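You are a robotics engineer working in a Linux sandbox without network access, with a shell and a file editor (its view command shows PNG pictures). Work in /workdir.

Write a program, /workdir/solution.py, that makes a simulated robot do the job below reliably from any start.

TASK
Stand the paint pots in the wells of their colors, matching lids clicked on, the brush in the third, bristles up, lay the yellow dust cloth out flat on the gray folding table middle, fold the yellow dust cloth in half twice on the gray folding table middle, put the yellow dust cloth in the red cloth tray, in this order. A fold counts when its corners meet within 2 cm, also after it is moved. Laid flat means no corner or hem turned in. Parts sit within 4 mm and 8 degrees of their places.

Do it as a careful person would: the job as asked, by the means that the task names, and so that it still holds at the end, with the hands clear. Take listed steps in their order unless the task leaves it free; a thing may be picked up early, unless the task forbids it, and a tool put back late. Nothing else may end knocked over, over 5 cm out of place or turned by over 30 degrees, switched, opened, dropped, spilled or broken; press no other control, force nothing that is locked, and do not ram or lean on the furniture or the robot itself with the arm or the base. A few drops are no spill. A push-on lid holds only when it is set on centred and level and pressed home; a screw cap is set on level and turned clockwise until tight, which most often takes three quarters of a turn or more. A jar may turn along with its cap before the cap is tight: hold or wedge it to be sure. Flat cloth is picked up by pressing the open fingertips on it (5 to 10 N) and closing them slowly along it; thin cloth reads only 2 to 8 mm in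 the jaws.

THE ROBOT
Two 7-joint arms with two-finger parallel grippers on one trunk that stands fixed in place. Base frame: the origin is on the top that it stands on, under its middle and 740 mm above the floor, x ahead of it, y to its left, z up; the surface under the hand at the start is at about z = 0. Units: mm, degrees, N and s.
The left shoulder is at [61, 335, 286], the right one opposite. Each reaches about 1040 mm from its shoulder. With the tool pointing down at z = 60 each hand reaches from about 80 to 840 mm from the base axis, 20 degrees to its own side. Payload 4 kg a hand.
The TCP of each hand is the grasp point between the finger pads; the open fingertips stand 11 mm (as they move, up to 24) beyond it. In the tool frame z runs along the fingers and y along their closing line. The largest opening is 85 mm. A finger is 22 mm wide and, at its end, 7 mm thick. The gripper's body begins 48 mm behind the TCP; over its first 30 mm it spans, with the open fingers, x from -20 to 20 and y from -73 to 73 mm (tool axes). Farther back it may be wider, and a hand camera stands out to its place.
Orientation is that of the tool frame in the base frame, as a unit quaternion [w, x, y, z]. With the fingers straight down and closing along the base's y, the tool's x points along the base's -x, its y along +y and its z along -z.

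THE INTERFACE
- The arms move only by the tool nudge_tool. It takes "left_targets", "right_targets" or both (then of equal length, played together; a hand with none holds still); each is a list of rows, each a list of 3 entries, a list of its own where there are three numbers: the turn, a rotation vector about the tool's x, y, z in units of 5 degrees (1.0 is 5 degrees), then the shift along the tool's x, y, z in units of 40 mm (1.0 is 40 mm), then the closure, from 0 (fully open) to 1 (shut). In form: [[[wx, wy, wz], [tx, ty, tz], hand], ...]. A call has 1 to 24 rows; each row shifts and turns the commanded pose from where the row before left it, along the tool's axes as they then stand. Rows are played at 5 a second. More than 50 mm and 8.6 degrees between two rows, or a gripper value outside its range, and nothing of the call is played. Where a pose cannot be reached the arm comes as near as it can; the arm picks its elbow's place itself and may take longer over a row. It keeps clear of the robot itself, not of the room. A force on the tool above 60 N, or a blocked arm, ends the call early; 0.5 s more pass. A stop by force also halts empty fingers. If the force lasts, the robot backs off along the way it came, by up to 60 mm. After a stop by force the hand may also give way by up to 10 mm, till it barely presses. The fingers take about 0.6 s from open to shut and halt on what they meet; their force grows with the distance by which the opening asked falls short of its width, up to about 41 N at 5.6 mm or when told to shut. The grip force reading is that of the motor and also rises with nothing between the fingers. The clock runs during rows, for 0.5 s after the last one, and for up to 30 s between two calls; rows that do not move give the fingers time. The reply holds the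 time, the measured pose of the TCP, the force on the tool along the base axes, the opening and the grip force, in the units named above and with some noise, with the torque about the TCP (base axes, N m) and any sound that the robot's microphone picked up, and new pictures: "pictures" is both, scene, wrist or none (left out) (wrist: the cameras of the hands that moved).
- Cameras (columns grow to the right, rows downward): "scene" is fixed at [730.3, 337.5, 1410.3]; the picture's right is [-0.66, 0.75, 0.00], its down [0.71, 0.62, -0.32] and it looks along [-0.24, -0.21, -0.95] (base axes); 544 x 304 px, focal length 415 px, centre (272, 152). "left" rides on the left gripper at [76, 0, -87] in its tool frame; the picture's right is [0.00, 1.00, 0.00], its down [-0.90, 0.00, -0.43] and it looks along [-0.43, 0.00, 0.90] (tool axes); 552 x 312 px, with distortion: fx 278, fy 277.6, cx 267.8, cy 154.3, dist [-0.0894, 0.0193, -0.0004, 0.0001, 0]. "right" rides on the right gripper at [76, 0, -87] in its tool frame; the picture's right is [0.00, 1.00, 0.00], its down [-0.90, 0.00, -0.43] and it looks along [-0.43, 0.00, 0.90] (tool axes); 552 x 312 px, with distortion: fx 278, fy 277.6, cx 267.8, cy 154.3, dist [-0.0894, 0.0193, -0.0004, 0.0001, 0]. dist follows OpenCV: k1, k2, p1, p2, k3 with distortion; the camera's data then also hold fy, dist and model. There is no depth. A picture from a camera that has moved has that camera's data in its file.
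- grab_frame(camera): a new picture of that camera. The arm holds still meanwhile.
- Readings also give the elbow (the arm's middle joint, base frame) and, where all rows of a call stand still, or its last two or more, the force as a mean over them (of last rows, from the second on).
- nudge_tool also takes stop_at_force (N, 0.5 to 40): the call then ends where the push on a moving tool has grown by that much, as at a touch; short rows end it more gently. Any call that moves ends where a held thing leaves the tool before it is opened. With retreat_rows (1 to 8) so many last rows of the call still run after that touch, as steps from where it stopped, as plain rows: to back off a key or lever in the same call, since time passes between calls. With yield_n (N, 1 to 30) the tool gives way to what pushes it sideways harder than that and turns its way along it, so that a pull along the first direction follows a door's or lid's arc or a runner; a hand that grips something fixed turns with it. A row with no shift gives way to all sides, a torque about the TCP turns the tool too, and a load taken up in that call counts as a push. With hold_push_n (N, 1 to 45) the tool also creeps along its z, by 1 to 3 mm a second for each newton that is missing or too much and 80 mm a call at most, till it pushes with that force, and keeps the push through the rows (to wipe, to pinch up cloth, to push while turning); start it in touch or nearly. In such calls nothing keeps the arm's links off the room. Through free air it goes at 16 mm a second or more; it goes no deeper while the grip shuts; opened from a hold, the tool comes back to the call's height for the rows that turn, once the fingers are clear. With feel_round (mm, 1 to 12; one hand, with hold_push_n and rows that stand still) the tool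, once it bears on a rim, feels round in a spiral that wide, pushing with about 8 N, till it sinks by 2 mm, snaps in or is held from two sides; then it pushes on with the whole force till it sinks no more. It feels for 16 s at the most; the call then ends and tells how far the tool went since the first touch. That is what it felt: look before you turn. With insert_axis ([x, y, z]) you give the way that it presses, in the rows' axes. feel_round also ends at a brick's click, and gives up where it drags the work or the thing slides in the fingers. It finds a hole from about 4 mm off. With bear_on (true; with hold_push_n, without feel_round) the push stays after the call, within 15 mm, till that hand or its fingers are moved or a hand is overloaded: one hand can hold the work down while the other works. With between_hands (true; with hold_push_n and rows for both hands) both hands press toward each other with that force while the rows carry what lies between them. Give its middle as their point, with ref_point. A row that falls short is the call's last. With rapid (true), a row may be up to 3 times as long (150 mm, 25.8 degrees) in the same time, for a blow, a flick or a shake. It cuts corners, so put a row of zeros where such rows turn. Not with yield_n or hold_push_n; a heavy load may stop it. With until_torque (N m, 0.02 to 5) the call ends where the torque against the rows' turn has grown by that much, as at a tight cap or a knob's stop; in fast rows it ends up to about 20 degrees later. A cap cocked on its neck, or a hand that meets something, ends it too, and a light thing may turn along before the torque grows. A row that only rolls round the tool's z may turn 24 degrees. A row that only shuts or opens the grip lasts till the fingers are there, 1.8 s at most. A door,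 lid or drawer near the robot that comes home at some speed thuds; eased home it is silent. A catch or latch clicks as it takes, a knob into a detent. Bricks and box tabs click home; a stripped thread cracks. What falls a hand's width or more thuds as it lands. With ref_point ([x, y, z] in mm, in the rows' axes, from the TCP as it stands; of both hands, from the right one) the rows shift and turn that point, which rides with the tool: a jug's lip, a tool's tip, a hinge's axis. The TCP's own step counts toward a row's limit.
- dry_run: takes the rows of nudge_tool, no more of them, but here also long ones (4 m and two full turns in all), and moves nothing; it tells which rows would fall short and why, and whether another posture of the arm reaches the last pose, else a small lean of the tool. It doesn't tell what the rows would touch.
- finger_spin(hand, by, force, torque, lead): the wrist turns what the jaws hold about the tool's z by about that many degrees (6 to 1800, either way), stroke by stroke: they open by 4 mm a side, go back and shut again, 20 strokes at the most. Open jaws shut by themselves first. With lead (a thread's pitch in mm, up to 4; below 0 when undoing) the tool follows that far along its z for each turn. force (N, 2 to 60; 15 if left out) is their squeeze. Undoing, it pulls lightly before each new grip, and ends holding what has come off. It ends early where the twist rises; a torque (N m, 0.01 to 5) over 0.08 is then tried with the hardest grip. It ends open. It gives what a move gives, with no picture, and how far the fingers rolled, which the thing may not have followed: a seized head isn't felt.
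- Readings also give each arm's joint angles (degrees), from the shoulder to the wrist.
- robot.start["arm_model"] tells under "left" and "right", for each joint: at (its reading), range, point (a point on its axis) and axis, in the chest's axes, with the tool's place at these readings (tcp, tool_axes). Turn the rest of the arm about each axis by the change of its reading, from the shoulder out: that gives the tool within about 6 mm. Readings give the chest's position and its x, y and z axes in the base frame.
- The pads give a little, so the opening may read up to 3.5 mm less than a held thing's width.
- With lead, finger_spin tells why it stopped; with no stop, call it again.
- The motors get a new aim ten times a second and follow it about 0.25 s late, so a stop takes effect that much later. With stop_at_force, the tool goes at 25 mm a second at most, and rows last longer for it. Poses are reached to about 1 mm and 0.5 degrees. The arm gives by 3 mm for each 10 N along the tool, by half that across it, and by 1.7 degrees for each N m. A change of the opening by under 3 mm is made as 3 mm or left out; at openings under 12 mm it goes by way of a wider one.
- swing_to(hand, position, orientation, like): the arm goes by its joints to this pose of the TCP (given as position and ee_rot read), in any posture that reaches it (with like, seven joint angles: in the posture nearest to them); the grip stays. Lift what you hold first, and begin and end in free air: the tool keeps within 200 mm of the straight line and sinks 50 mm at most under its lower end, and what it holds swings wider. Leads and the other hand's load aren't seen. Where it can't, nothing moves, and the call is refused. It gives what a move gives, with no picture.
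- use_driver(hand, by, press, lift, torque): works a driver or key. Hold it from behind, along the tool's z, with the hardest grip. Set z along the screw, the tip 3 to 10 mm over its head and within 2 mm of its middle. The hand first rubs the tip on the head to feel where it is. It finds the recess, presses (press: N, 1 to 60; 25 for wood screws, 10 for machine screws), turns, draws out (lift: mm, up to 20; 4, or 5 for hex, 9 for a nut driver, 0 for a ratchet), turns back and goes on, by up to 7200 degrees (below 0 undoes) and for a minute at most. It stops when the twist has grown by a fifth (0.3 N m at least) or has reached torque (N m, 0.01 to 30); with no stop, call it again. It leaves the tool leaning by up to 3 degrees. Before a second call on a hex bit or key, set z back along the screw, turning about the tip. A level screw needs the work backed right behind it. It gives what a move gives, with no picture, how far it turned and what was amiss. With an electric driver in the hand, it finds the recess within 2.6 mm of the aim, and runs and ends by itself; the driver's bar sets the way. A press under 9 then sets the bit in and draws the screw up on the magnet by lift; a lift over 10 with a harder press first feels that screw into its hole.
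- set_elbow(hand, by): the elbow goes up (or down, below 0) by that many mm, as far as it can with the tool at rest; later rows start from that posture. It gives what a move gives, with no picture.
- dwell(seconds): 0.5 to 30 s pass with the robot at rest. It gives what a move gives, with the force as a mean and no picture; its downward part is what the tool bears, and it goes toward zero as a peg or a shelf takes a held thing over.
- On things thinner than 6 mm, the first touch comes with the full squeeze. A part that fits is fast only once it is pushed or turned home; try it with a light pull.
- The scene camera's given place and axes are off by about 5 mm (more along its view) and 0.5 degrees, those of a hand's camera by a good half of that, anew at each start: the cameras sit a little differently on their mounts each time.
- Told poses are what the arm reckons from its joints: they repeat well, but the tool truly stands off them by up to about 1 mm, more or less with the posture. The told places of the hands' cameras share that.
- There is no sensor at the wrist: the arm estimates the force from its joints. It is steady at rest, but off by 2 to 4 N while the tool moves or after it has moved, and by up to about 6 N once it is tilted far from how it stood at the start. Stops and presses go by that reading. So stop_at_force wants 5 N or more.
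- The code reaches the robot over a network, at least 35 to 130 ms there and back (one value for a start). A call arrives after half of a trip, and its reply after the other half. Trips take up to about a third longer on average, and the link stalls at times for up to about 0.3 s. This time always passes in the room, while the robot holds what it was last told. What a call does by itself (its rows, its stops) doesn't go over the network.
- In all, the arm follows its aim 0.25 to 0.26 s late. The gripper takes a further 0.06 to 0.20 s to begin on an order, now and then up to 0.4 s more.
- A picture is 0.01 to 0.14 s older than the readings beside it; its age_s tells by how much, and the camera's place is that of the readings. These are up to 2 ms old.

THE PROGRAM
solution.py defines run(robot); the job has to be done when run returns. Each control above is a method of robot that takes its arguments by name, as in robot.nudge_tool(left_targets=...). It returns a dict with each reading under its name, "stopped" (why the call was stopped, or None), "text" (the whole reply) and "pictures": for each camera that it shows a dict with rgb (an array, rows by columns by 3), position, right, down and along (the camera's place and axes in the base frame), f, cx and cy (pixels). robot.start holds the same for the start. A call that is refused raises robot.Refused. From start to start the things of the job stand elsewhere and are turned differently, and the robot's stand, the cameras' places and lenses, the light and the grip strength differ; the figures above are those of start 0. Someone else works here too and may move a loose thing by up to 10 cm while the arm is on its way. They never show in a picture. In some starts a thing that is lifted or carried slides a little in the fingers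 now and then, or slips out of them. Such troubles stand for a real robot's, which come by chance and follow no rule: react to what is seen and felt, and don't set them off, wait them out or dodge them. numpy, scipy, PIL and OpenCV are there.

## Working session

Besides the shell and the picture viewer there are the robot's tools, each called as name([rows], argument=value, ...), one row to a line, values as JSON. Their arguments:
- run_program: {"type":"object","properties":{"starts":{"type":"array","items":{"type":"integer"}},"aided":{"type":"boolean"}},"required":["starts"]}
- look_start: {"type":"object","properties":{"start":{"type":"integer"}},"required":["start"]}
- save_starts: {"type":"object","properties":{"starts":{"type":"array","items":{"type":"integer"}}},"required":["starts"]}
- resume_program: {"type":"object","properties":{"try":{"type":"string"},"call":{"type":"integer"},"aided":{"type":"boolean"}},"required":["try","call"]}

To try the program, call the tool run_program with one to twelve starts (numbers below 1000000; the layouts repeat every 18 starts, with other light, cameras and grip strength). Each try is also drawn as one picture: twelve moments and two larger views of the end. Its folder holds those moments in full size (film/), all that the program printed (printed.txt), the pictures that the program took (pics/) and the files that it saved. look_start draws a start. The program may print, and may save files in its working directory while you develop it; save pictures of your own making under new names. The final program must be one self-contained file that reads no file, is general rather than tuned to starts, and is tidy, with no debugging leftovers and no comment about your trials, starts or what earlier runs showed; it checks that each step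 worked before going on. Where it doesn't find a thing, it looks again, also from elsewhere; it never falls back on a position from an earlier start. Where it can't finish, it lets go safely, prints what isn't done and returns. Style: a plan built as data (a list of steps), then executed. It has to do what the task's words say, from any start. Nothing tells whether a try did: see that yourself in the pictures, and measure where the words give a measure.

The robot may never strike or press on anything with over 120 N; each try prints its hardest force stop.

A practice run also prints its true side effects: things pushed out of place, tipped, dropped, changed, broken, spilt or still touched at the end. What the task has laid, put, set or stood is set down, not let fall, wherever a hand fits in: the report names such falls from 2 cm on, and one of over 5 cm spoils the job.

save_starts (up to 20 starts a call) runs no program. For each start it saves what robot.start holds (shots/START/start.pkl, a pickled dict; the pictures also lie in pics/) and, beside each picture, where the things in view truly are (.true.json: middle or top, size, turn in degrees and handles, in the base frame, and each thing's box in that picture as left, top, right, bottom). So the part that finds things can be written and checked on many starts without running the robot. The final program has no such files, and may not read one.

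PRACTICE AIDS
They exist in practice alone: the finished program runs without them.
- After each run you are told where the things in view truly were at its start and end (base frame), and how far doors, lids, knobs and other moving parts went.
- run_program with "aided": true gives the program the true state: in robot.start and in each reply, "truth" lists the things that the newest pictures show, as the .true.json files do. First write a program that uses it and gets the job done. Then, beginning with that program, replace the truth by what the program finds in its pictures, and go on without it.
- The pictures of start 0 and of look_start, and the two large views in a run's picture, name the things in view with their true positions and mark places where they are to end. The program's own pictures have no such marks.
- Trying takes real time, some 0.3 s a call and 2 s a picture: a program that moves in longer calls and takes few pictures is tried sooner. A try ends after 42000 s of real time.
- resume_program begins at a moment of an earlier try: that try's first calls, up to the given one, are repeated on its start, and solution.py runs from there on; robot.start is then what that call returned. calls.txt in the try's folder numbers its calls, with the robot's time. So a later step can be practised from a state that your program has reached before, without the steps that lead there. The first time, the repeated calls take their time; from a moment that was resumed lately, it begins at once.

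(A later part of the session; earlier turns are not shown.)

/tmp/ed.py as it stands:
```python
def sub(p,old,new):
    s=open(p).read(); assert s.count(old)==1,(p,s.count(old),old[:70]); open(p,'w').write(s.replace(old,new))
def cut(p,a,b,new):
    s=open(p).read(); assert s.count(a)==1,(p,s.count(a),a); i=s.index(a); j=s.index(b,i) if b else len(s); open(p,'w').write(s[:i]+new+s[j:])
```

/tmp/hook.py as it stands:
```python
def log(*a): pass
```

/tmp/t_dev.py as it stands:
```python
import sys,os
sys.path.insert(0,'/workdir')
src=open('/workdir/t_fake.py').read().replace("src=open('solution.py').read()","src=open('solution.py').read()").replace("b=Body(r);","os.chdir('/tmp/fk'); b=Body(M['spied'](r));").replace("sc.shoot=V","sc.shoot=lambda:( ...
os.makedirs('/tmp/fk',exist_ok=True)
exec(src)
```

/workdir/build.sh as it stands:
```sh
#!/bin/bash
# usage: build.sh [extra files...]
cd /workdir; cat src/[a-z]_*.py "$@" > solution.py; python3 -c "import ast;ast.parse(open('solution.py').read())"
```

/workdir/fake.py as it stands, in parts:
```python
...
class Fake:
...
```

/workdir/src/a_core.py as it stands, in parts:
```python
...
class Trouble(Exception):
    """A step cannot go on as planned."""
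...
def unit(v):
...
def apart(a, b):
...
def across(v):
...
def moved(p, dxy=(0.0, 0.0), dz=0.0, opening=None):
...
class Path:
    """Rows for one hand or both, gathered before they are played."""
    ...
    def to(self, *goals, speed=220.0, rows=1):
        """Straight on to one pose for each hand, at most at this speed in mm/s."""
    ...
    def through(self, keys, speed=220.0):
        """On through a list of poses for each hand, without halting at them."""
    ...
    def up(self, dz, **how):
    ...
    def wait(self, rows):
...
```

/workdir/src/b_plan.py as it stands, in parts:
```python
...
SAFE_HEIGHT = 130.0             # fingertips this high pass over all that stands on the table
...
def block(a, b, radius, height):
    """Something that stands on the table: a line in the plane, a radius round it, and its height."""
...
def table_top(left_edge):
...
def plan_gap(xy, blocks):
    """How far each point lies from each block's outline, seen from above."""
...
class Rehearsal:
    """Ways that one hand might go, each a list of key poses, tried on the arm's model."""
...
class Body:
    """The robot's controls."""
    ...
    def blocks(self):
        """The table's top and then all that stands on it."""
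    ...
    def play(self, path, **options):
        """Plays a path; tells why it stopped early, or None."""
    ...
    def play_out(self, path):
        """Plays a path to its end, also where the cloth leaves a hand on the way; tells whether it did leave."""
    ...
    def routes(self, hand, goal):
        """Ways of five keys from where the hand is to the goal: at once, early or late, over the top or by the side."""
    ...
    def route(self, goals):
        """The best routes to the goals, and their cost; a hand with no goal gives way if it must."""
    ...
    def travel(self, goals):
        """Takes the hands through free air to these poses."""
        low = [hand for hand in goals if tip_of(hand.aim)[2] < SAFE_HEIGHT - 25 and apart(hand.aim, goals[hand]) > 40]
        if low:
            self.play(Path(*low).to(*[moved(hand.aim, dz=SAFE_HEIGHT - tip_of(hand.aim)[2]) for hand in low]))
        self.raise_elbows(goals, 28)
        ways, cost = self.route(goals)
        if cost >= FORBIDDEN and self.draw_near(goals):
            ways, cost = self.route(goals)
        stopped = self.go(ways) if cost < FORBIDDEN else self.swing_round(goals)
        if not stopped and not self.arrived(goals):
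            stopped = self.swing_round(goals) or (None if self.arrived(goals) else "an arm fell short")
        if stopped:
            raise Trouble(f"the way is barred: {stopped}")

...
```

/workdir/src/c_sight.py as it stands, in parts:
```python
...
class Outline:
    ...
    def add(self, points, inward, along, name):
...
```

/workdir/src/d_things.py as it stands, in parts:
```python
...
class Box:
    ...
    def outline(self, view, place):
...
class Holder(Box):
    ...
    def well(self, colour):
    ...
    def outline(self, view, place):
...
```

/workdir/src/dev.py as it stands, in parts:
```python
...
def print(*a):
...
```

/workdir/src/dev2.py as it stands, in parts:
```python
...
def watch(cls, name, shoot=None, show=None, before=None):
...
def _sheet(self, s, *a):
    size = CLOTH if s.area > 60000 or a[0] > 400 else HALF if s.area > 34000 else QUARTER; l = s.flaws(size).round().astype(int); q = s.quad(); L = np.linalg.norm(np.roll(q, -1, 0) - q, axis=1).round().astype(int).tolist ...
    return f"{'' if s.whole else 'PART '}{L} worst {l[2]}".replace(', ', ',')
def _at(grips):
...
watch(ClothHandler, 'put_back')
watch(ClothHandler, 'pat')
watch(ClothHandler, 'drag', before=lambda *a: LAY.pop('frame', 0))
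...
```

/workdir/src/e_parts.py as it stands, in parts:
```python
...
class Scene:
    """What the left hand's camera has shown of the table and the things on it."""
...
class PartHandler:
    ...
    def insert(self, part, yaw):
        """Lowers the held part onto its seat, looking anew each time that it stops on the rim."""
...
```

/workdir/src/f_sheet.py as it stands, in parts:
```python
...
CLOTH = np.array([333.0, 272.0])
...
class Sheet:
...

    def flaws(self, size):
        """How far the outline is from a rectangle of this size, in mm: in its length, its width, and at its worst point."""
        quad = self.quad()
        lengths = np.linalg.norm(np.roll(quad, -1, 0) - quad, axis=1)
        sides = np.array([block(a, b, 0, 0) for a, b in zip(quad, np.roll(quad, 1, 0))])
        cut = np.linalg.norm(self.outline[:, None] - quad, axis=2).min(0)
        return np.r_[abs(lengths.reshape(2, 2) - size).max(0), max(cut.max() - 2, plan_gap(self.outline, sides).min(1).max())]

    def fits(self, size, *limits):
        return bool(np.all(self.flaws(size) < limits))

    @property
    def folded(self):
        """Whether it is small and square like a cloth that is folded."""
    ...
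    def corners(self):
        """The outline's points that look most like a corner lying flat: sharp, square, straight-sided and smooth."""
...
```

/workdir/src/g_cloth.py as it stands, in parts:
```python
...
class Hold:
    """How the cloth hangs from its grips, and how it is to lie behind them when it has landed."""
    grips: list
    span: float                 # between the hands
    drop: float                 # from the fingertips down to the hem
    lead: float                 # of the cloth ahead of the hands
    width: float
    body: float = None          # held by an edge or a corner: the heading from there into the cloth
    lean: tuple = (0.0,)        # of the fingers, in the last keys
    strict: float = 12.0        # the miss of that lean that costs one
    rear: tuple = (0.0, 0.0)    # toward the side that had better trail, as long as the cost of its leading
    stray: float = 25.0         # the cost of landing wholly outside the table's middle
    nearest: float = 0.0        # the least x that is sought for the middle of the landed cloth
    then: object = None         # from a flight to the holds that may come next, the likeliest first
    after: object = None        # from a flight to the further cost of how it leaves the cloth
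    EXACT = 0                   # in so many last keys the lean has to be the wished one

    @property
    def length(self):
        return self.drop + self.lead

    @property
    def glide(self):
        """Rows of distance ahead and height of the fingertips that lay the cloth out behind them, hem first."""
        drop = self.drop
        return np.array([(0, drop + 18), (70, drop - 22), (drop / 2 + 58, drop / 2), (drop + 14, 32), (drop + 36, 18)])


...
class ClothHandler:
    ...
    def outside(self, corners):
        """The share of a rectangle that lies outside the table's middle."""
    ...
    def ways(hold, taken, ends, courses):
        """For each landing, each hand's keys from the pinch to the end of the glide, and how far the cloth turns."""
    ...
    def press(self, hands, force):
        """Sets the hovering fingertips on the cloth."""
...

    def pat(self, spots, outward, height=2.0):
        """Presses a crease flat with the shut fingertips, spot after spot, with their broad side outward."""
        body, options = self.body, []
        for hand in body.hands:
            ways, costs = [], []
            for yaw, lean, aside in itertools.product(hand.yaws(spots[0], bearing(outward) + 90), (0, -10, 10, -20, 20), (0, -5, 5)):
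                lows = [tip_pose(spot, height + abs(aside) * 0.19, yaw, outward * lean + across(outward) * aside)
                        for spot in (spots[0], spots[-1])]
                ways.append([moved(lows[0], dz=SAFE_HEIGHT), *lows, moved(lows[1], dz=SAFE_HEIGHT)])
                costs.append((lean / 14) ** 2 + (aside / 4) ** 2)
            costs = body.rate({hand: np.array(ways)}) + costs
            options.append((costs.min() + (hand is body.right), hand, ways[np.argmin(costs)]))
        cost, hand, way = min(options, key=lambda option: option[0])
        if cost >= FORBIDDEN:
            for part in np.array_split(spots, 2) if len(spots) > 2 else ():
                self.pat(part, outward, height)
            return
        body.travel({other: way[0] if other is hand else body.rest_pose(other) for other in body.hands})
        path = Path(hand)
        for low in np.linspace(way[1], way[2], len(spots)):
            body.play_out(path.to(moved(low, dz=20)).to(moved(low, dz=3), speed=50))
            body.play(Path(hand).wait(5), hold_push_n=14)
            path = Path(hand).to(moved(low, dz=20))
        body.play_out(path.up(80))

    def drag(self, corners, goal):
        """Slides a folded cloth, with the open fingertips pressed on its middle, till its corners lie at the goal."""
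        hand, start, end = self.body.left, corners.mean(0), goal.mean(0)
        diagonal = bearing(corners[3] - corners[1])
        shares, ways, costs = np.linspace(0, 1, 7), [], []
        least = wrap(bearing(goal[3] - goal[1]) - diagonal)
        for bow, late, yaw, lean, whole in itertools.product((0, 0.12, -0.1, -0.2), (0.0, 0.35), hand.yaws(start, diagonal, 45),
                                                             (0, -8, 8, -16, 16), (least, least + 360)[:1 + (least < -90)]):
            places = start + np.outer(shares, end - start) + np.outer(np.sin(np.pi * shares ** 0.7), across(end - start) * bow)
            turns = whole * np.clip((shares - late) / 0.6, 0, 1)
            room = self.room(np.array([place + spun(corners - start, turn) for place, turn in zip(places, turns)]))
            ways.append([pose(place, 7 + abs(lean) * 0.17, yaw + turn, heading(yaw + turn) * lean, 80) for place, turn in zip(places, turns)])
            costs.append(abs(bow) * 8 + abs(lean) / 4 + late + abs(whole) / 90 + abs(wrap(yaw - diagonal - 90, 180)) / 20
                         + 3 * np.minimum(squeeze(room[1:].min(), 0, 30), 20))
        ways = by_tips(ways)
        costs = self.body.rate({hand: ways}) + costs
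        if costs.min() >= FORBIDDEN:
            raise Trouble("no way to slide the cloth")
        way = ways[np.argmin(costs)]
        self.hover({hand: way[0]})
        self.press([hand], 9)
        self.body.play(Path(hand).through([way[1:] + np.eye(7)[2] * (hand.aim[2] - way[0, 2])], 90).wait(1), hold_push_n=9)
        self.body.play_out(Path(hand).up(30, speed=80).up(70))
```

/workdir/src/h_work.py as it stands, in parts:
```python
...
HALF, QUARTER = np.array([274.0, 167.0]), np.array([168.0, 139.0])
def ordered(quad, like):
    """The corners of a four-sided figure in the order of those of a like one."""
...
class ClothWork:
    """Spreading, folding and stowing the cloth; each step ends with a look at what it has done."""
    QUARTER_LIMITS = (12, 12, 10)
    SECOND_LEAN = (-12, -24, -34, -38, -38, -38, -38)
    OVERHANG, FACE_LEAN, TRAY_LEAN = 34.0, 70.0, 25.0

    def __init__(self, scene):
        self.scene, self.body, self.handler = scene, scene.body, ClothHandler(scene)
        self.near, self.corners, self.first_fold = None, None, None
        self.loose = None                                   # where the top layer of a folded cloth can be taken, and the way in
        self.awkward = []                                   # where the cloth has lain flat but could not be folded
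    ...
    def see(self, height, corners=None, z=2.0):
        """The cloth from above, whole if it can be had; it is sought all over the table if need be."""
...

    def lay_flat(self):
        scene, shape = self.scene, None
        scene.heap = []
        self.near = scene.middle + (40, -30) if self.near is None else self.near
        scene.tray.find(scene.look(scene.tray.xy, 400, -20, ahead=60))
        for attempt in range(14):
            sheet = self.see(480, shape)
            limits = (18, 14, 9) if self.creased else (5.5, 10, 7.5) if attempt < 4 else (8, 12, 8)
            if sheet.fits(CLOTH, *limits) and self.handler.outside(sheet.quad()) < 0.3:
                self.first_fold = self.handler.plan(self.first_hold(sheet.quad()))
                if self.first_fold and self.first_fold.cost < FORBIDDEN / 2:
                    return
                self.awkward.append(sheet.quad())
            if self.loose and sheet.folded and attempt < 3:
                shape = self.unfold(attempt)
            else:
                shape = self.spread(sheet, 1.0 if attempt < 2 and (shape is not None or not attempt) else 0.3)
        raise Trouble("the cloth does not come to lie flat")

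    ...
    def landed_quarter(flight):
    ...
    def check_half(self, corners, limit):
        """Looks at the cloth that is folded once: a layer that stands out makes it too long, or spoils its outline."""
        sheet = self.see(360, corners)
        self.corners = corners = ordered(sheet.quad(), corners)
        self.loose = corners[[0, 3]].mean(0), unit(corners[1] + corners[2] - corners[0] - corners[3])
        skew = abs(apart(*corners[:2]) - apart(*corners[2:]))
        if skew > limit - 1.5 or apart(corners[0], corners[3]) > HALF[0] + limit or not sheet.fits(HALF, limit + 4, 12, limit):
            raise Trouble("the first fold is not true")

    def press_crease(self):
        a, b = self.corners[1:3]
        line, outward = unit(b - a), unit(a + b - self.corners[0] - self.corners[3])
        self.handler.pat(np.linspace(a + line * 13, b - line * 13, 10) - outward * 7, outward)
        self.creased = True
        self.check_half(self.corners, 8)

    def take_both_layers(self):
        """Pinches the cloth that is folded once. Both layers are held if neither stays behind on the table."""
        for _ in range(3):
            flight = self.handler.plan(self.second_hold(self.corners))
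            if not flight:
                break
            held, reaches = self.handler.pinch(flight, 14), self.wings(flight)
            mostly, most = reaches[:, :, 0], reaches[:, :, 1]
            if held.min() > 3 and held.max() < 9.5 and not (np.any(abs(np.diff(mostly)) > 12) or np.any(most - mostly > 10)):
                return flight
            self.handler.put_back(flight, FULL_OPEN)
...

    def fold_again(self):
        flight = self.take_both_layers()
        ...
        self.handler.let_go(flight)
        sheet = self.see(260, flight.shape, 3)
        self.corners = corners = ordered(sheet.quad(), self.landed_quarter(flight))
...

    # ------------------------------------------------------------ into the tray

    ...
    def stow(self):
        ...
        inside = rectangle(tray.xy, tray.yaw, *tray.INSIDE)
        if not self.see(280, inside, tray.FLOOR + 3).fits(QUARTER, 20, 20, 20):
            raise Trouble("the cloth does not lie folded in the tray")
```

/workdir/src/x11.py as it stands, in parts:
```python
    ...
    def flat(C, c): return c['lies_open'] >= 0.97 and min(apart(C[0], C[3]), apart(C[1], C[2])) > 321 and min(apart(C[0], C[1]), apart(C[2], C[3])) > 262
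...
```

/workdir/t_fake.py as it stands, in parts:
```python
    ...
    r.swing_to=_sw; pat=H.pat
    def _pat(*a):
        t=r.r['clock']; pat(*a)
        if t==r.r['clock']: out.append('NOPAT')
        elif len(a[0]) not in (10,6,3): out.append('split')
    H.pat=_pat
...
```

```bash
cd /workdir; for d in runs/024_start*; do grep -l "SPREAD 19" $d/log.txt; done; grep -n "^EV\|^PRINT\|drag" runs/024_start35/log.txt | tail -22 | cut -c1-200; grep -A1 "drag<" runs/024_start35/log.txt | cut -c1-200;  cat t_shots.py t_zoom.py
```

```text
runs/024_start35/log.txt
155:EV 140 pinch [2.7 2.3] rl o46  span 242 cost 2 at [270  70] c-15 | n15 open 0.88 top 41 z [1,1,1,1] 03:290 12:288 01:273 23:277
166:EV 148 glide [2.7, 2.3] | n16 open 0.5 top 31 z [2,3,1,1] 03:3 12:3
178:EV 161 see [277,170,273,168] worst 5 | n17 open 0.51 top 14 z [2,3,1,1] 03:4 12:3
224:EV 198 pat  
232:EV 203 see [276,167,274,165] worst 3 | n18 open 0.52 top 5 z [2,3,1,1] 03:4 12:4
256:EV 228 gather [4.9 6.8] rl o85 cost 2 at [270  70] c60 | n20 open 0.38 top 56 z [3,3,1,1] 03:4 12:5
267:EV 235 glide [4.9, 6.8] | n21 open 0.24 top 44 z [1,1,2,4] SPREAD 18 T[0, 1] OB,IT,OT-IB [[14,-5],[-3,1],[-1,3]]
285:EV 253 see [168,129,173,142] worst 4 | n23 open 0.26 top 29 z [1,1,2,4] SPREAD 19 T[0, 1] OB,IT,OT-IB [[15,-4],[-3,1],[-2,3]]
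298:[264.7] press<drag<g rows 4 real 10 {'hold_push_n': 9} 
300:[271.5] drag<g<slide_to_edge rows 28 real 64 {'hold_push_n': 9} 
302:[272.6] play_out<_outed<drag rows 4 real 7  stopped in row 3 (left hand): the held thing left the tool; the commanded pose is now the measured one
304:[274.0] play_out<_outed<drag rows 3 real 3  
306:EV left the tool drag<g<slide_to_edge
307:EV 274 drag  
316:EV 281 see [166,126,133,140] worst 28 | n25 open 0.22 top 41 z [4,12,11,14] SPREAD 21 T[0, 1]
324:[292.0] press<drag<g rows 4 real 17 {'hold_push_n': 9} 
326:[293.0] drag<g<slide_to_edge rows 2 real 9 {'hold_push_n': 9} 
328:[294.1] play_out<_outed<drag rows 4 real 8  stopped in row 3 (left hand): the held thing left the tool; the commanded pose is now the measured one
331:[295.4] play_out<_outed<drag rows 3 real 3  
333:EV left the tool drag<g<slide_to_edge
334:EV 295 drag  
339:EV CAP
[264.7] press<drag<g rows 4 real 10 {'hold_push_n': 9} 
     l 263.4 62.0 16.9 -38.5 -0.3 -0.1 80.6 | err 0.5 -0.6 -4.2 -0.0 | F -1.4 1.8 7.1 | T 0.00 0.23 -0.04 | q 48 36 -5 127 10 17 -23
[271.5] drag<g<slide_to_edge rows 28 real 64 {'hold_push_n': 9} 
     l 458.0 477.5 16.5 -105.1 0.2 0.1 80.6 | err 1.3 -0.9 1.7 -0.1 | F -1.2 -3.9 10.7 | T 0.15 -0.13 0.02 | q -42 47 -33 110 43 36 87
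--
EV left the tool drag<g<slide_to_edge
EV 274 drag  
--
[292.0] press<drag<g rows 4 real 17 {'hold_push_n': 9} 
     l 457.2 476.6 16.5 -105.3 0.2 0.1 81.3 | err 0.3 1.8 -4.4 0.2 | F 0.0 -1.9 6.7 | T 0.04 -0.34 -0.06 | q -26 41 -8 111 12 28 115
[293.0] drag<g<slide_to_edge rows 2 real 9 {'hold_push_n': 9} 
     l 457.3 489.7 16.1 -105.3 0.1 0.1 82.1 | err 0.6 -2.7 1.6 -0.3 | F 0.5 -4.2 8.8 | T 0.12 -0.22 0.09 | q -28 42 -8 110 12 29 117
--
EV left the tool drag<g<slide_to_edge
EV 295 drag  
"""t_shots.py RUN cols scale start:n,n ... -> raw shots with the true corners"""
import sys
from lib import *
run,cols,k=sys.argv[1],int(sys.argv[2]),float(sys.argv[3]); ims=[]
for a in sys.argv[4:]:
    s,ns=a.split(':'); S=load(run,s)
    for n in ns.split(','):
        for sh in ([S[int(n)]] if n.isdigit() else [x for x in S if x['tag'].startswith(n.replace('_',' '))]):
            im=cv2.resize(np.ascontiguousarray(sh['pic']['rgb'][...,::-1]),None,fx=k,fy=k,interpolation=cv2.INTER_CUBIC if k>1 else cv2.INTER_AREA); c=sh['truth'].get('yellow dust cloth')
            if c and sh['camera']!='scene':
                v=View(sh['pic'],85,sh['mount'] if sh['camera']=='left' else np.zeros(6),np.ones(3))
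                for i,p in enumerate(v.pixels(np.array(c['own_corners']))):
                    if np.isfinite(p).all() and abs(p).max()<2000: dots(im,p,(255,0,0),k,2); cv2.putText(im,str(i),tuple((p*k+4).astype(int).tolist()),0,.4,(255,0,0))
            cv2.putText(im,f"{s}:{sh['n']} {sh['camera'][0]} {sh['tag'][:22]} {sh['opening'].get(sh['camera'],'')}",(3,12),0,.45,(0,0,255),1); ims.append(im)
mont(ims,'v/a.png',cols)
"""t_zoom.py RUN cols start:n,.. -> the middle of raw shots, enlarged"""
import sys
from lib import *
run,cols=sys.argv[1],int(sys.argv[2]); ims=[]
for a in sys.argv[3:]:
    if '=' in a: run=a.split('=')[1]; continue
    s,ns=a.split(':'); S=load(run,s)
    for n in ns.split(','):
        sh=S[int(n)]; rgb=sh['pic']['rgb'][105:215,178:358,::-1].astype('f4'); rgb=np.clip(255*(rgb/np.percentile(rgb,99))**.8,0,255).astype('u1')
        im=cv2.resize(rgb,None,fx=2.3,fy=2.3,interpolation=cv2.INTER_CUBIC)
        cv2.putText(im,f"{run} {s}:{sh['n']} {sh['camera'][0]} {sh['opening'].get(sh['camera'],'')}",(3,12),0,.45,(0,0,255),1); ims.append(im)
mont(ims,'v/a.png',cols)
```

```bash
cd /workdir; python3 t_shots.py 024 2 1.3 35:18,21,23,25
```

```text
(no output)
```

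View /workdir/v/a.png

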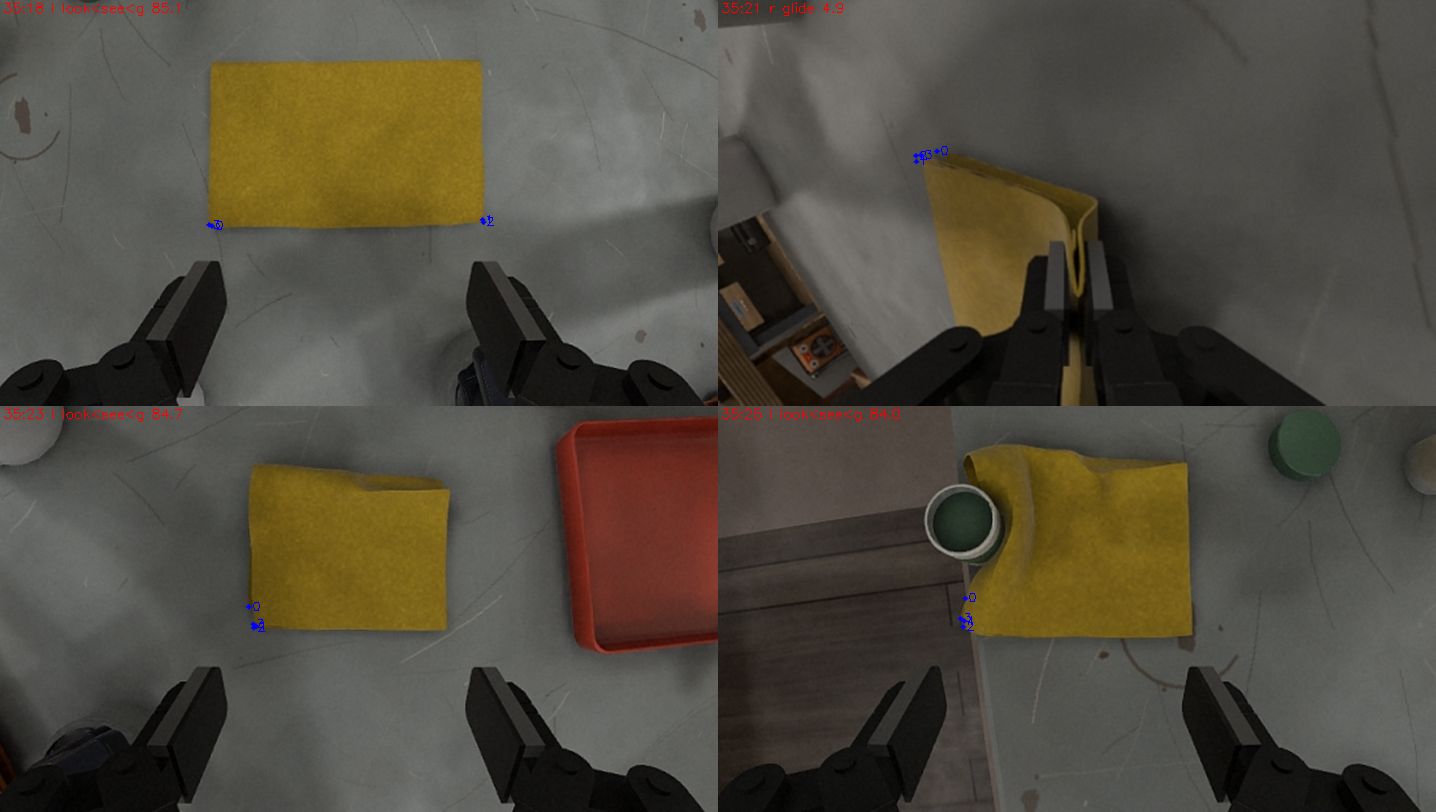

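```bash
cd /workdir; cat > /tmp/e3.py <<'E'
import sys; sys.path.insert(0,'/tmp')
from ed import *
p='src/g_cloth.py'
sub(p,'''    def pat(self, spots, outward, height=2.0):
        """Presses a crease flat with the shut fingertips, spot after spot, with their broad side outward."""''',
'''    def pat(self, spots, outward, height=2.0, sweep=0.0):
        """Presses the cloth flat with the shut fingertips, spot after spot. They sweep outward so far before they press."""''')
sub(p,'''                ways.append([moved(lows[0], dz=SAFE_HEIGHT), *lows, moved(lows[1], dz=SAFE_HEIGHT)])
                costs.append((lean / 14) ** 2 + (aside / 4) ** 2)''','''                first = moved(lows[0], -outward * sweep)
                ways.append([moved(first, dz=SAFE_HEIGHT), first, *lows, moved(lows[1], dz=SAFE_HEIGHT)])
                costs.append((lean / 14) ** 2 + (aside / 4) ** 2 + abs(yaw - hand.aim[3]) / 180)''')
sub(p,"self.pat(part, outward, height)","self.pat(part, outward, height, sweep)")
cut(p,"        for low in np.linspace(way[1], way[2], len(spots)):","    def drag",'''        for low in np.linspace(way[2], way[3], len(spots)):
            first = moved(low, -outward * sweep)
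            body.play_out(path.to(moved(first, dz=26)).through([[moved(first, dz=3), moved(low, dz=3)]], 60))
            body.play(Path(hand).wait(5), hold_push_n=14)
            path = Path(hand).to(moved(low, dz=26))
        body.play_out(path.up(100))

''')
p='src/f_sheet.py'
cut(p,"    def flaws(self","    @property\n    def folded",'''    def flaws(self, size):
        """How far the outline is from a rectangle of this size, in mm: in length, in width, along its sides, at its corners."""
        quad = self.quad()
        lengths = np.linalg.norm(np.roll(quad, -1, 0) - quad, axis=1)
        sides = np.array([block(a, b, 0, 0) for a, b in zip(quad, np.roll(quad, 1, 0))])
        reach, off = np.linalg.norm(self.outline[:, None] - quad, axis=2), plan_gap(self.outline, sides).min(1)
        return np.r_[abs(lengths.reshape(2, 2) - size).max(0), off[reach.min(1) > 30].max(), max(reach.min(0).max() - 2, off.max())]

''')
p='src/h_work.py'
cut(p,"            limits = (18, 14, 9)","                self.first_fold = self.handler.plan",'''            limits = (18, 14, 9, 9) if self.creased else (5.5, 10, 7.5, 7.5) if attempt < 4 else (8, 12, 8, 8)
            placed = self.handler.outside(sheet.quad()) < 0.3
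            if placed and sheet.fits(CLOTH, *np.add(limits, (1.5, 1.5, 0, 12))):
                self.smooth_corners(sheet.quad())
                sheet = self.see(480, sheet.quad())
            if placed and sheet.fits(CLOTH, *limits):
''')
sub(p,'''    def lay_flat(self):''','''    def smooth_corners(self, corners):
        """Presses down each corner, as one that stands up would be turned in by a fold."""
        for corner, before, after in zip(corners, np.roll(corners, 1, 0), np.roll(corners, -1, 0)):
            outward = unit(unit(corner - before) + unit(corner - after))
            self.handler.pat([corner - outward * 16], outward, sweep=28)

    def lay_flat(self):''')
sub(p,"sheet.fits(HALF, limit + 4, 12, limit)","sheet.fits(HALF, limit + 4, 12, limit, limit)")
cut(p,"    def press_crease(self):","    def take_both_layers",'''    def press_side(self, a, b, height):
        """Presses the folded cloth's side between these two corners flat."""
        line = unit(b - a)
        outward = across(line) * np.sign(across(line) @ (a - self.corners.mean(0)))
        self.handler.pat(np.linspace(a + line * 13, b - line * 13, round(apart(a, b) / 28)) - outward * 7, outward, height)

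    def press_crease(self):
        self.press_side(*self.corners[1:3], 2.0)
        self.creased = True
        self.check_half(self.corners, 8)

''')
cut(p,"        sheet = self.see(260, flight.shape, 3)","    # ------------------------------------------------------------ into the tray",'''        self.check_quarter(self.landed_quarter(flight), 8)
        self.press_side(*self.corners[:2], 5.0)
        self.check_quarter(self.corners, 0)

    def check_quarter(self, corners, slack):
        sheet = self.see(260, corners, 3)
        self.corners = corners = ordered(sheet.quad(), corners)
        self.loose = corners[0] + unit(corners[3] - corners[0]) * 45, unit(corners[1] - corners[0])
        if not sheet.fits(QUARTER, *np.add(self.QUARTER_LIMITS, slack)):
            raise Trouble("the second fold is not true")

''')
sub(p,"QUARTER_LIMITS = (12, 12, 10)","QUARTER_LIMITS = (12, 12, 10, 10)")
sub(p,".fits(QUARTER, 20, 20, 20)",".fits(QUARTER, 20, 20, 20, 20)")
p='src/dev2.py'
sub(p,'worst {l[2]}"','w{l[2]} c{l[3]}"')
sub(p,"watch(ClothHandler, 'pat')","watch(ClothWork, 'press_side')\nwatch(ClothWork, 'smooth_corners')")
E
python3 /tmp/e3.py; cat > src/x13.py <<'E'
LIST = [55, 56, 68, 71, 72, 73, 74, 75, 76, 79, 80, 88]
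CAP = 800
def vary(V):
    pass
E
python3 -c "print([n%18 for n in [55, 56, 68, 71, 72, 73, 74, 75, 76, 79, 80, 88]])"; sed -i 's/not in (10,6,3)/not in (10,6,1)/' t_fake.py; ./build.sh /tmp/hook.py; (time python3 t_fake.py 0 2 4 7) > /tmp/f1.txt 2>&1 & (time python3 t_fake.py 9 11 3 15) > /tmp/f2.txt 2>&1; wait; cat /tmp/f1.txt /tmp/f2.txt
```

```text
[1, 2, 14, 17, 0, 1, 2, 3, 4, 7, 8, 16]
Traceback (most recent call last):
  File "/workdir/t_fake.py", line 54, in <module>
    for f in (W.lay_flat,W.fold_once,W.press_crease,W.fold_again,W.stow): f()
                                                                          ~^^
  File "<string>", line 2130, in lay_flat
AttributeError: 'Sheet' object has no attribute 'fits'

real	0m1.752s
user	0m1.058s
sys	0m0.582s
Traceback (most recent call last):
  File "/workdir/t_fake.py", line 54, in <module>
    for f in (W.lay_flat,W.fold_once,W.press_crease,W.fold_again,W.stow): f()
                                                                          ~^^
  File "<string>", line 2130, in lay_flat
AttributeError: 'Sheet' object has no attribute 'fits'

real	0m1.807s
user	0m1.040s
sys	0m0.575s
```

```bash
cd /workdir; cat > /tmp/e4.py <<'E'
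import sys; sys.path.insert(0,'/tmp')
from ed import *
sub('src/f_sheet.py','''    @property
    def folded''','''    def fits(self, size, *limits):
        return bool(np.all(self.flaws(size) < limits))

    @property
    def folded''')
E
python3 /tmp/e4.py; ./build.sh /tmp/hook.py; (time python3 t_fake.py 0 2 4 7) > /tmp/f1.txt 2>&1 & (time python3 t_fake.py 9 11 3 15) > /tmp/f2.txt 2>&1; wait; cat /tmp/f1.txt /tmp/f2.txt
```

```text
Traceback (most recent call last):
  File "/workdir/t_fake.py", line 54, in <module>
    for f in (W.lay_flat,W.fold_once,W.press_crease,W.fold_again,W.stow): f()
                                                                          ~^^
  File "<string>", line 2134, in lay_flat
  File "<string>", line 2122, in smooth_corners
TypeError: _pat() got an unexpected keyword argument 'sweep'

real	0m9.206s
user	0m8.057s
sys	0m0.993s
Traceback (most recent call last):
  File "/workdir/t_fake.py", line 54, in <module>
    for f in (W.lay_flat,W.fold_once,W.press_crease,W.fold_again,W.stow): f()
                                                                          ~^^
  File "<string>", line 2134, in lay_flat
  File "<string>", line 2122, in smooth_corners
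TypeError: _pat() got an unexpected keyword argument 'sweep'

real	0m6.906s
user	0m6.114s
sys	0m0.707s
```

```bash
cd /workdir; sed -i 's/def _pat(\*a):/def _pat(*a,**k):/; s/pat(\*a)$/pat(*a,**k)/' t_fake.py; (time python3 t_fake.py 0 2 4 7) > /tmp/f1.txt 2>&1 & (time python3 t_fake.py 9 11 3 15) > /tmp/f2.txt 2>&1; wait; cat /tmp/f1.txt /tmp/f2.txt
```

```text
0  [200 100] 297 s | 2c s243 2@25 3@34: 10 at [230 100] c-45 o0.03 7s | fold: 4 at [240  70] c-15 o0.00 7s | fold: 2 at [240 130] c-105 o0.00 4s | tray:1
2  [150 100] 321 s | 2c s243 2@33 3@27: 13 at [230 100] c-45 o0.11 7s | fold: 5 at [230  70] c-15 o0.00 6s | fold: 3 at [230 100] c-120 o0.00 3s | tray:2
4  [200 150] 360 s | 2c s191 2@34 3@72: 12 at [250 120] c-45 o0.06 15s | 2c s243: 16 at [290  90] c90 o0.18 5s | fold: 8 at [260 150] c-30 o0.00 7s | fold: 4 at [220 120] c45 o0.00 4s | tray:2 | SWING
7  [200 150] 316 s | 2c s304 3@35 1@34: 12 at [250 150] c60 o0.05 6s | fold: 6 at [280 150] c-15 o0.00 6s | fold: 3 at [220 150] c-60 o0.00 2s | tray:0

real	1m36.321s
user	1m29.270s
sys	0m5.582s
9  [150  50] 297 s | 2c s243 2@32 3@33: 22 at [230  80] c-45 o0.13 4s | fold: 5 at [230  20] c-30 o0.01 7s | fold: 2 at [250  20] c-75 o0.00 3s | tray:0
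11  [250 150] 295 s | 2c s243 2@33 3@35: 13 at [270 180] c-30 o0.03 7s | fold: 4 at [270 120] c-15 o0.00 7s | fold: 2 at [270 150] c-90 o0.00 3s | tray:0
3  [250  50] 363 s | 2c s161 2@35 3@62: 11 at [230  80] c-45 o0.03 9s | 2c s243: 20 at [270  80] c30 o0.03 4s | fold: 6 at [250  80] c45 o0.00 5s | fold: 2 at [270  50] c60 o0.00 3s | tray:1
15  [200 150] 322 s | 2c s243 2@36 3@32: 15 at [210 120] c-45 o0.04 7s | fold: 9 at [280 180] c-15 o0.00 5s | fold: 5 at [220 150] c-60 o0.00 2s | tray:1

real	1m20.902s
user	1m14.764s
sys	0m5.255s
```

```bash
cd /workdir; V=1 python3 t_fake.py 4 | tail -3 | cut -c1-600 & (./build.sh src/dev.py src/x13.py src/dev2.py; sleep 3; rm -f /tmp/fk/log.txt; python3 /tmp/t_dev.py 1 | cut -c1-300; grep -c . /tmp/fk/log.txt; grep "^EV\|CRASH" /tmp/fk/log.txt | cut -c1-110 | head -30); wait
```

```text
1  [200 100] 299 s | 2c s243 2@33 3@35: 11 at [230 130] c-45 o0.05 7s | fold: 3 at [240  70] c-15 o0.00 6s | fold: 2 at [240 130] c-105 o0.00 3s | tray:0
535
EV 10 see [224,186,169,169] w62 c64 | n1 open 0.32 top 73 z [1,11,3,1] 03:154 12:197 01:133 23:225 02:202 13:2
EV 20 pinch [3. 3.] rl o40 2@33 3@35 span 243 cost 11 at [230 130] c-45 | n3 open 0.32 top 73 z [1,11,3,1] 03:
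EV taut 263 0.0
EV 51 glide [3.0, 3.0] | n4 open 0.32 top 73 z [1,11,3,1] 03:154 12:197 01:133 23:225 02:202 13:274
EV 69 see [332,273,332,273] w0 c1 | n5 open 0.32 top 73 z [1,11,3,1] 03:154 12:197 01:133 23:225 02:202 13:274
EV 104 smooth_corners  
EV 112 see [332,273,332,273] w0 c1 | n6 open 0.32 top 73 z [1,11,3,1] 03:154 12:197 01:133 23:225 02:202 13:27
EV 121 pinch F1 [3. 3.] rl o54  span 243 cost 3 at [240  70] c-15 
EV 128 glide [3.0, 3.0] | n7 open 0.32 top 73 z [1,11,3,1] 03:154 12:197 01:133 23:225 02:202 13:274
EV 138 see [272,167,272,167] w0 c1 | n8 open 0.32 top 73 z [1,11,3,1] 03:154 12:197 01:133 23:225 02:202 13:27
EV 173 press_side  
EV 177 see [272,167,272,167] w0 c1 | n9 open 0.32 top 73 z [1,11,3,1] 03:154 12:197 01:133 23:225 02:202 13:27
EV 194 pinch F2 [3. 3.] rl o85  span 135 cost 2 at [240 130] c-105 
EV 200 glide [3.0, 3.0] | n10 open 0.32 top 73 z [1,11,3,1] 03:154 12:197 01:133 23:225 02:202 13:274
EV 214 see [167,136,167,136] w0 c1 | n11 open 0.32 top 73 z [1,11,3,1] 03:154 12:197 01:133 23:225 02:202 13:2
EV 236 press_side  
EV 240 see [167,136,167,136] w0 c1 | n12 open 0.32 top 73 z [1,11,3,1] 03:154 12:197 01:133 23:225 02:202 13:2
EV 256 drag  
EV 259 see [167,136,167,136] w0 c1 | n14 open 0.32 top 73 z [1,11,3,1] 03:154 12:197 01:133 23:225 02:202 13:2
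EV 267 drag  
EV 269 see [167,136,167,136] w0 c1 | n15 open 0.32 top 73 z [1,11,3,1] 03:154 12:197 01:133 23:225 02:202 13:2
EV stow [70.0]  | n16 open 0.32 top 73 z [1,11,3,1] 03:154 12:197 01:133 23:225 02:202 13:274
EV stow [3.0]  | n17 open 0.32 top 73 z [1,11,3,1] 03:154 12:197 01:133 23:225 02:202 13:274
EV stow [3.0]  | n18 open 0.32 top 73 z [1,11,3,1] 03:154 12:197 01:133 23:225 02:202 13:274
EV stow [3.0]  | n19 open 0.32 top 73 z [1,11,3,1] 03:154 12:197 01:133 23:225 02:202 13:274
EV stow [32.0]  | n20 open 0.32 top 73 z [1,11,3,1] 03:154 12:197 01:133 23:225 02:202 13:274
EV stow [32.0]  | n21 open 0.32 top 73 z [1,11,3,1] 03:154 12:197 01:133 23:225 02:202 13:274
EV 299 see [169,139,169,139] w0 c1 | n22 open 0.32 top 73 z [1,11,3,1] 03:154 12:197 01:133 23:225 02:202 13:2Traceback (most recent call last):
  File "/workdir/t_fake.py", line 54, in <module>
    for f in (W.lay_flat,W.fold_once,W.press_crease,W.fold_again,W.stow): f()
                                                                          ~^^
  File "<string>", line 2130, in lay_flat
  File "<string>", line 2466, in g
  File "<string>", line 2447, in cloth_line
IndexError: list index out of range
```

```bash
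cd /workdir; ./build.sh /tmp/hook.py; V=1 python3 t_fake.py 4 | tail -3 | cut -c1-600;  ./build.sh src/dev.py src/x13.py src/dev2.py
```

```text
4  [200 150] 360 s | 2c s191 2@34 3@72: 12 at [250 120] c-45 o0.06 12s | 2c s243: 16 at [290  90] c90 o0.18 5s | fold: 8 at [260 150] c-30 o0.00 6s | fold: 4 at [220 120] c45 o0.00 4s | tray:2 | SWING
 left ['look', 'see', 'stow'] from [([606, 85, 190, -60, 11, -22], [6, 35, -15, 87, -14, 42, 52]), ([420, -350, 260, 5, 0, 0], [-12, 11, -10, 104, 2, 65, 6])] to [('left', [566, 88, 169, -60, 13, -22])]
```

```bash
cd /workdir; cat > /tmp/a.py <<'E'
import sys; sys.path.insert(0,'/workdir')
import lib; from lib import *
from fake import Fake
r=Fake(4,vars(lib)); b=Body(r); sc=Scene(b); T=r.T; hc=np.array(T['pot holder']['centre'][:2]); sc.middle=hc-(400,34); b.table=table_top(sc.middle[1]+450)
sc.holder.xy=hc; sc.tray.xy=np.array(T['red cloth tray']['centre'][:2]); sc.tray.yaw=T['red cloth tray']['yaw']
for p in sc.parts.values(): p.xy=sc.holder.well(p.colour); p.foot=47 if 'lid' in p.name else 5
h=b.left; h.aim=np.array([606, 85, 190, -60, 11, -22,32.]); h.joints=np.radians([6, 35, -15, 87, -14, 42, 52]); b.right.aim=np.array([420, -350, 260, 5, 0, 0,85.]); b.right.joints=np.radians([-12, 11, -10, 104, 2, 65, 6])
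g=np.array([566, 88, 169, -60, 13, -22,85.]); w,e=b.routes(h,g); t=Rehearsal(h,w,b.blocks(),from_here=True); print({k:v.round(1) for k,v in t.parts.items()}); print(b.route({h:g})[1])
E
python3 /tmp/a.py
```

```text
{'reach': array([0., 0., 0., 0., 0., 0., 0., 0.]), 'joints': array([0., 0., 0., 0., 0., 0., 0., 0.]), 'posture': array([0.1, 0.1, 0.1, 0.1, 0.1, 0.1, 0.1, 0.1]), 'trunk': array([0., 0., 0., 0., 0., 0., 0., 0.]), 'column': array([0., 0., 0., 0., 0., 0., 0., 0.]), 'things': array([0., 0., 0., 0., 0., 0., 0., 0.]), 'table': array([0., 0., 0., 0., 0., 0., 0., 0.])}
0.10487522576592354
```

```bash
cd /workdir; cat > /tmp/e5.py <<'E'
import sys; sys.path.insert(0,'/tmp')
from ed import *
sub('src/b_plan.py',"< SAFE_HEIGHT - 25 and apart(hand.aim, goals[hand]) > 40]","< SAFE_HEIGHT - 25\n               and np.linalg.norm((hand.aim - goals[hand])[:3]) > 45]")
E
python3 /tmp/e5.py; grep -n "body.travel" src/e_parts.py;  ./build.sh src/dev.py src/x13.py src/dev2.py
```

```text
47:        self.body.travel({hand: poses[np.argmin(costs)]})
89:        body.travel({self.hand: view_pose(*SURVEY[0]), body.right: body.rest_pose(body.right)})
209:            body.travel({hand: moved(low(FULL_OPEN), dz=max(105, part.HEIGHT + 35) - part.GRIP)})
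```

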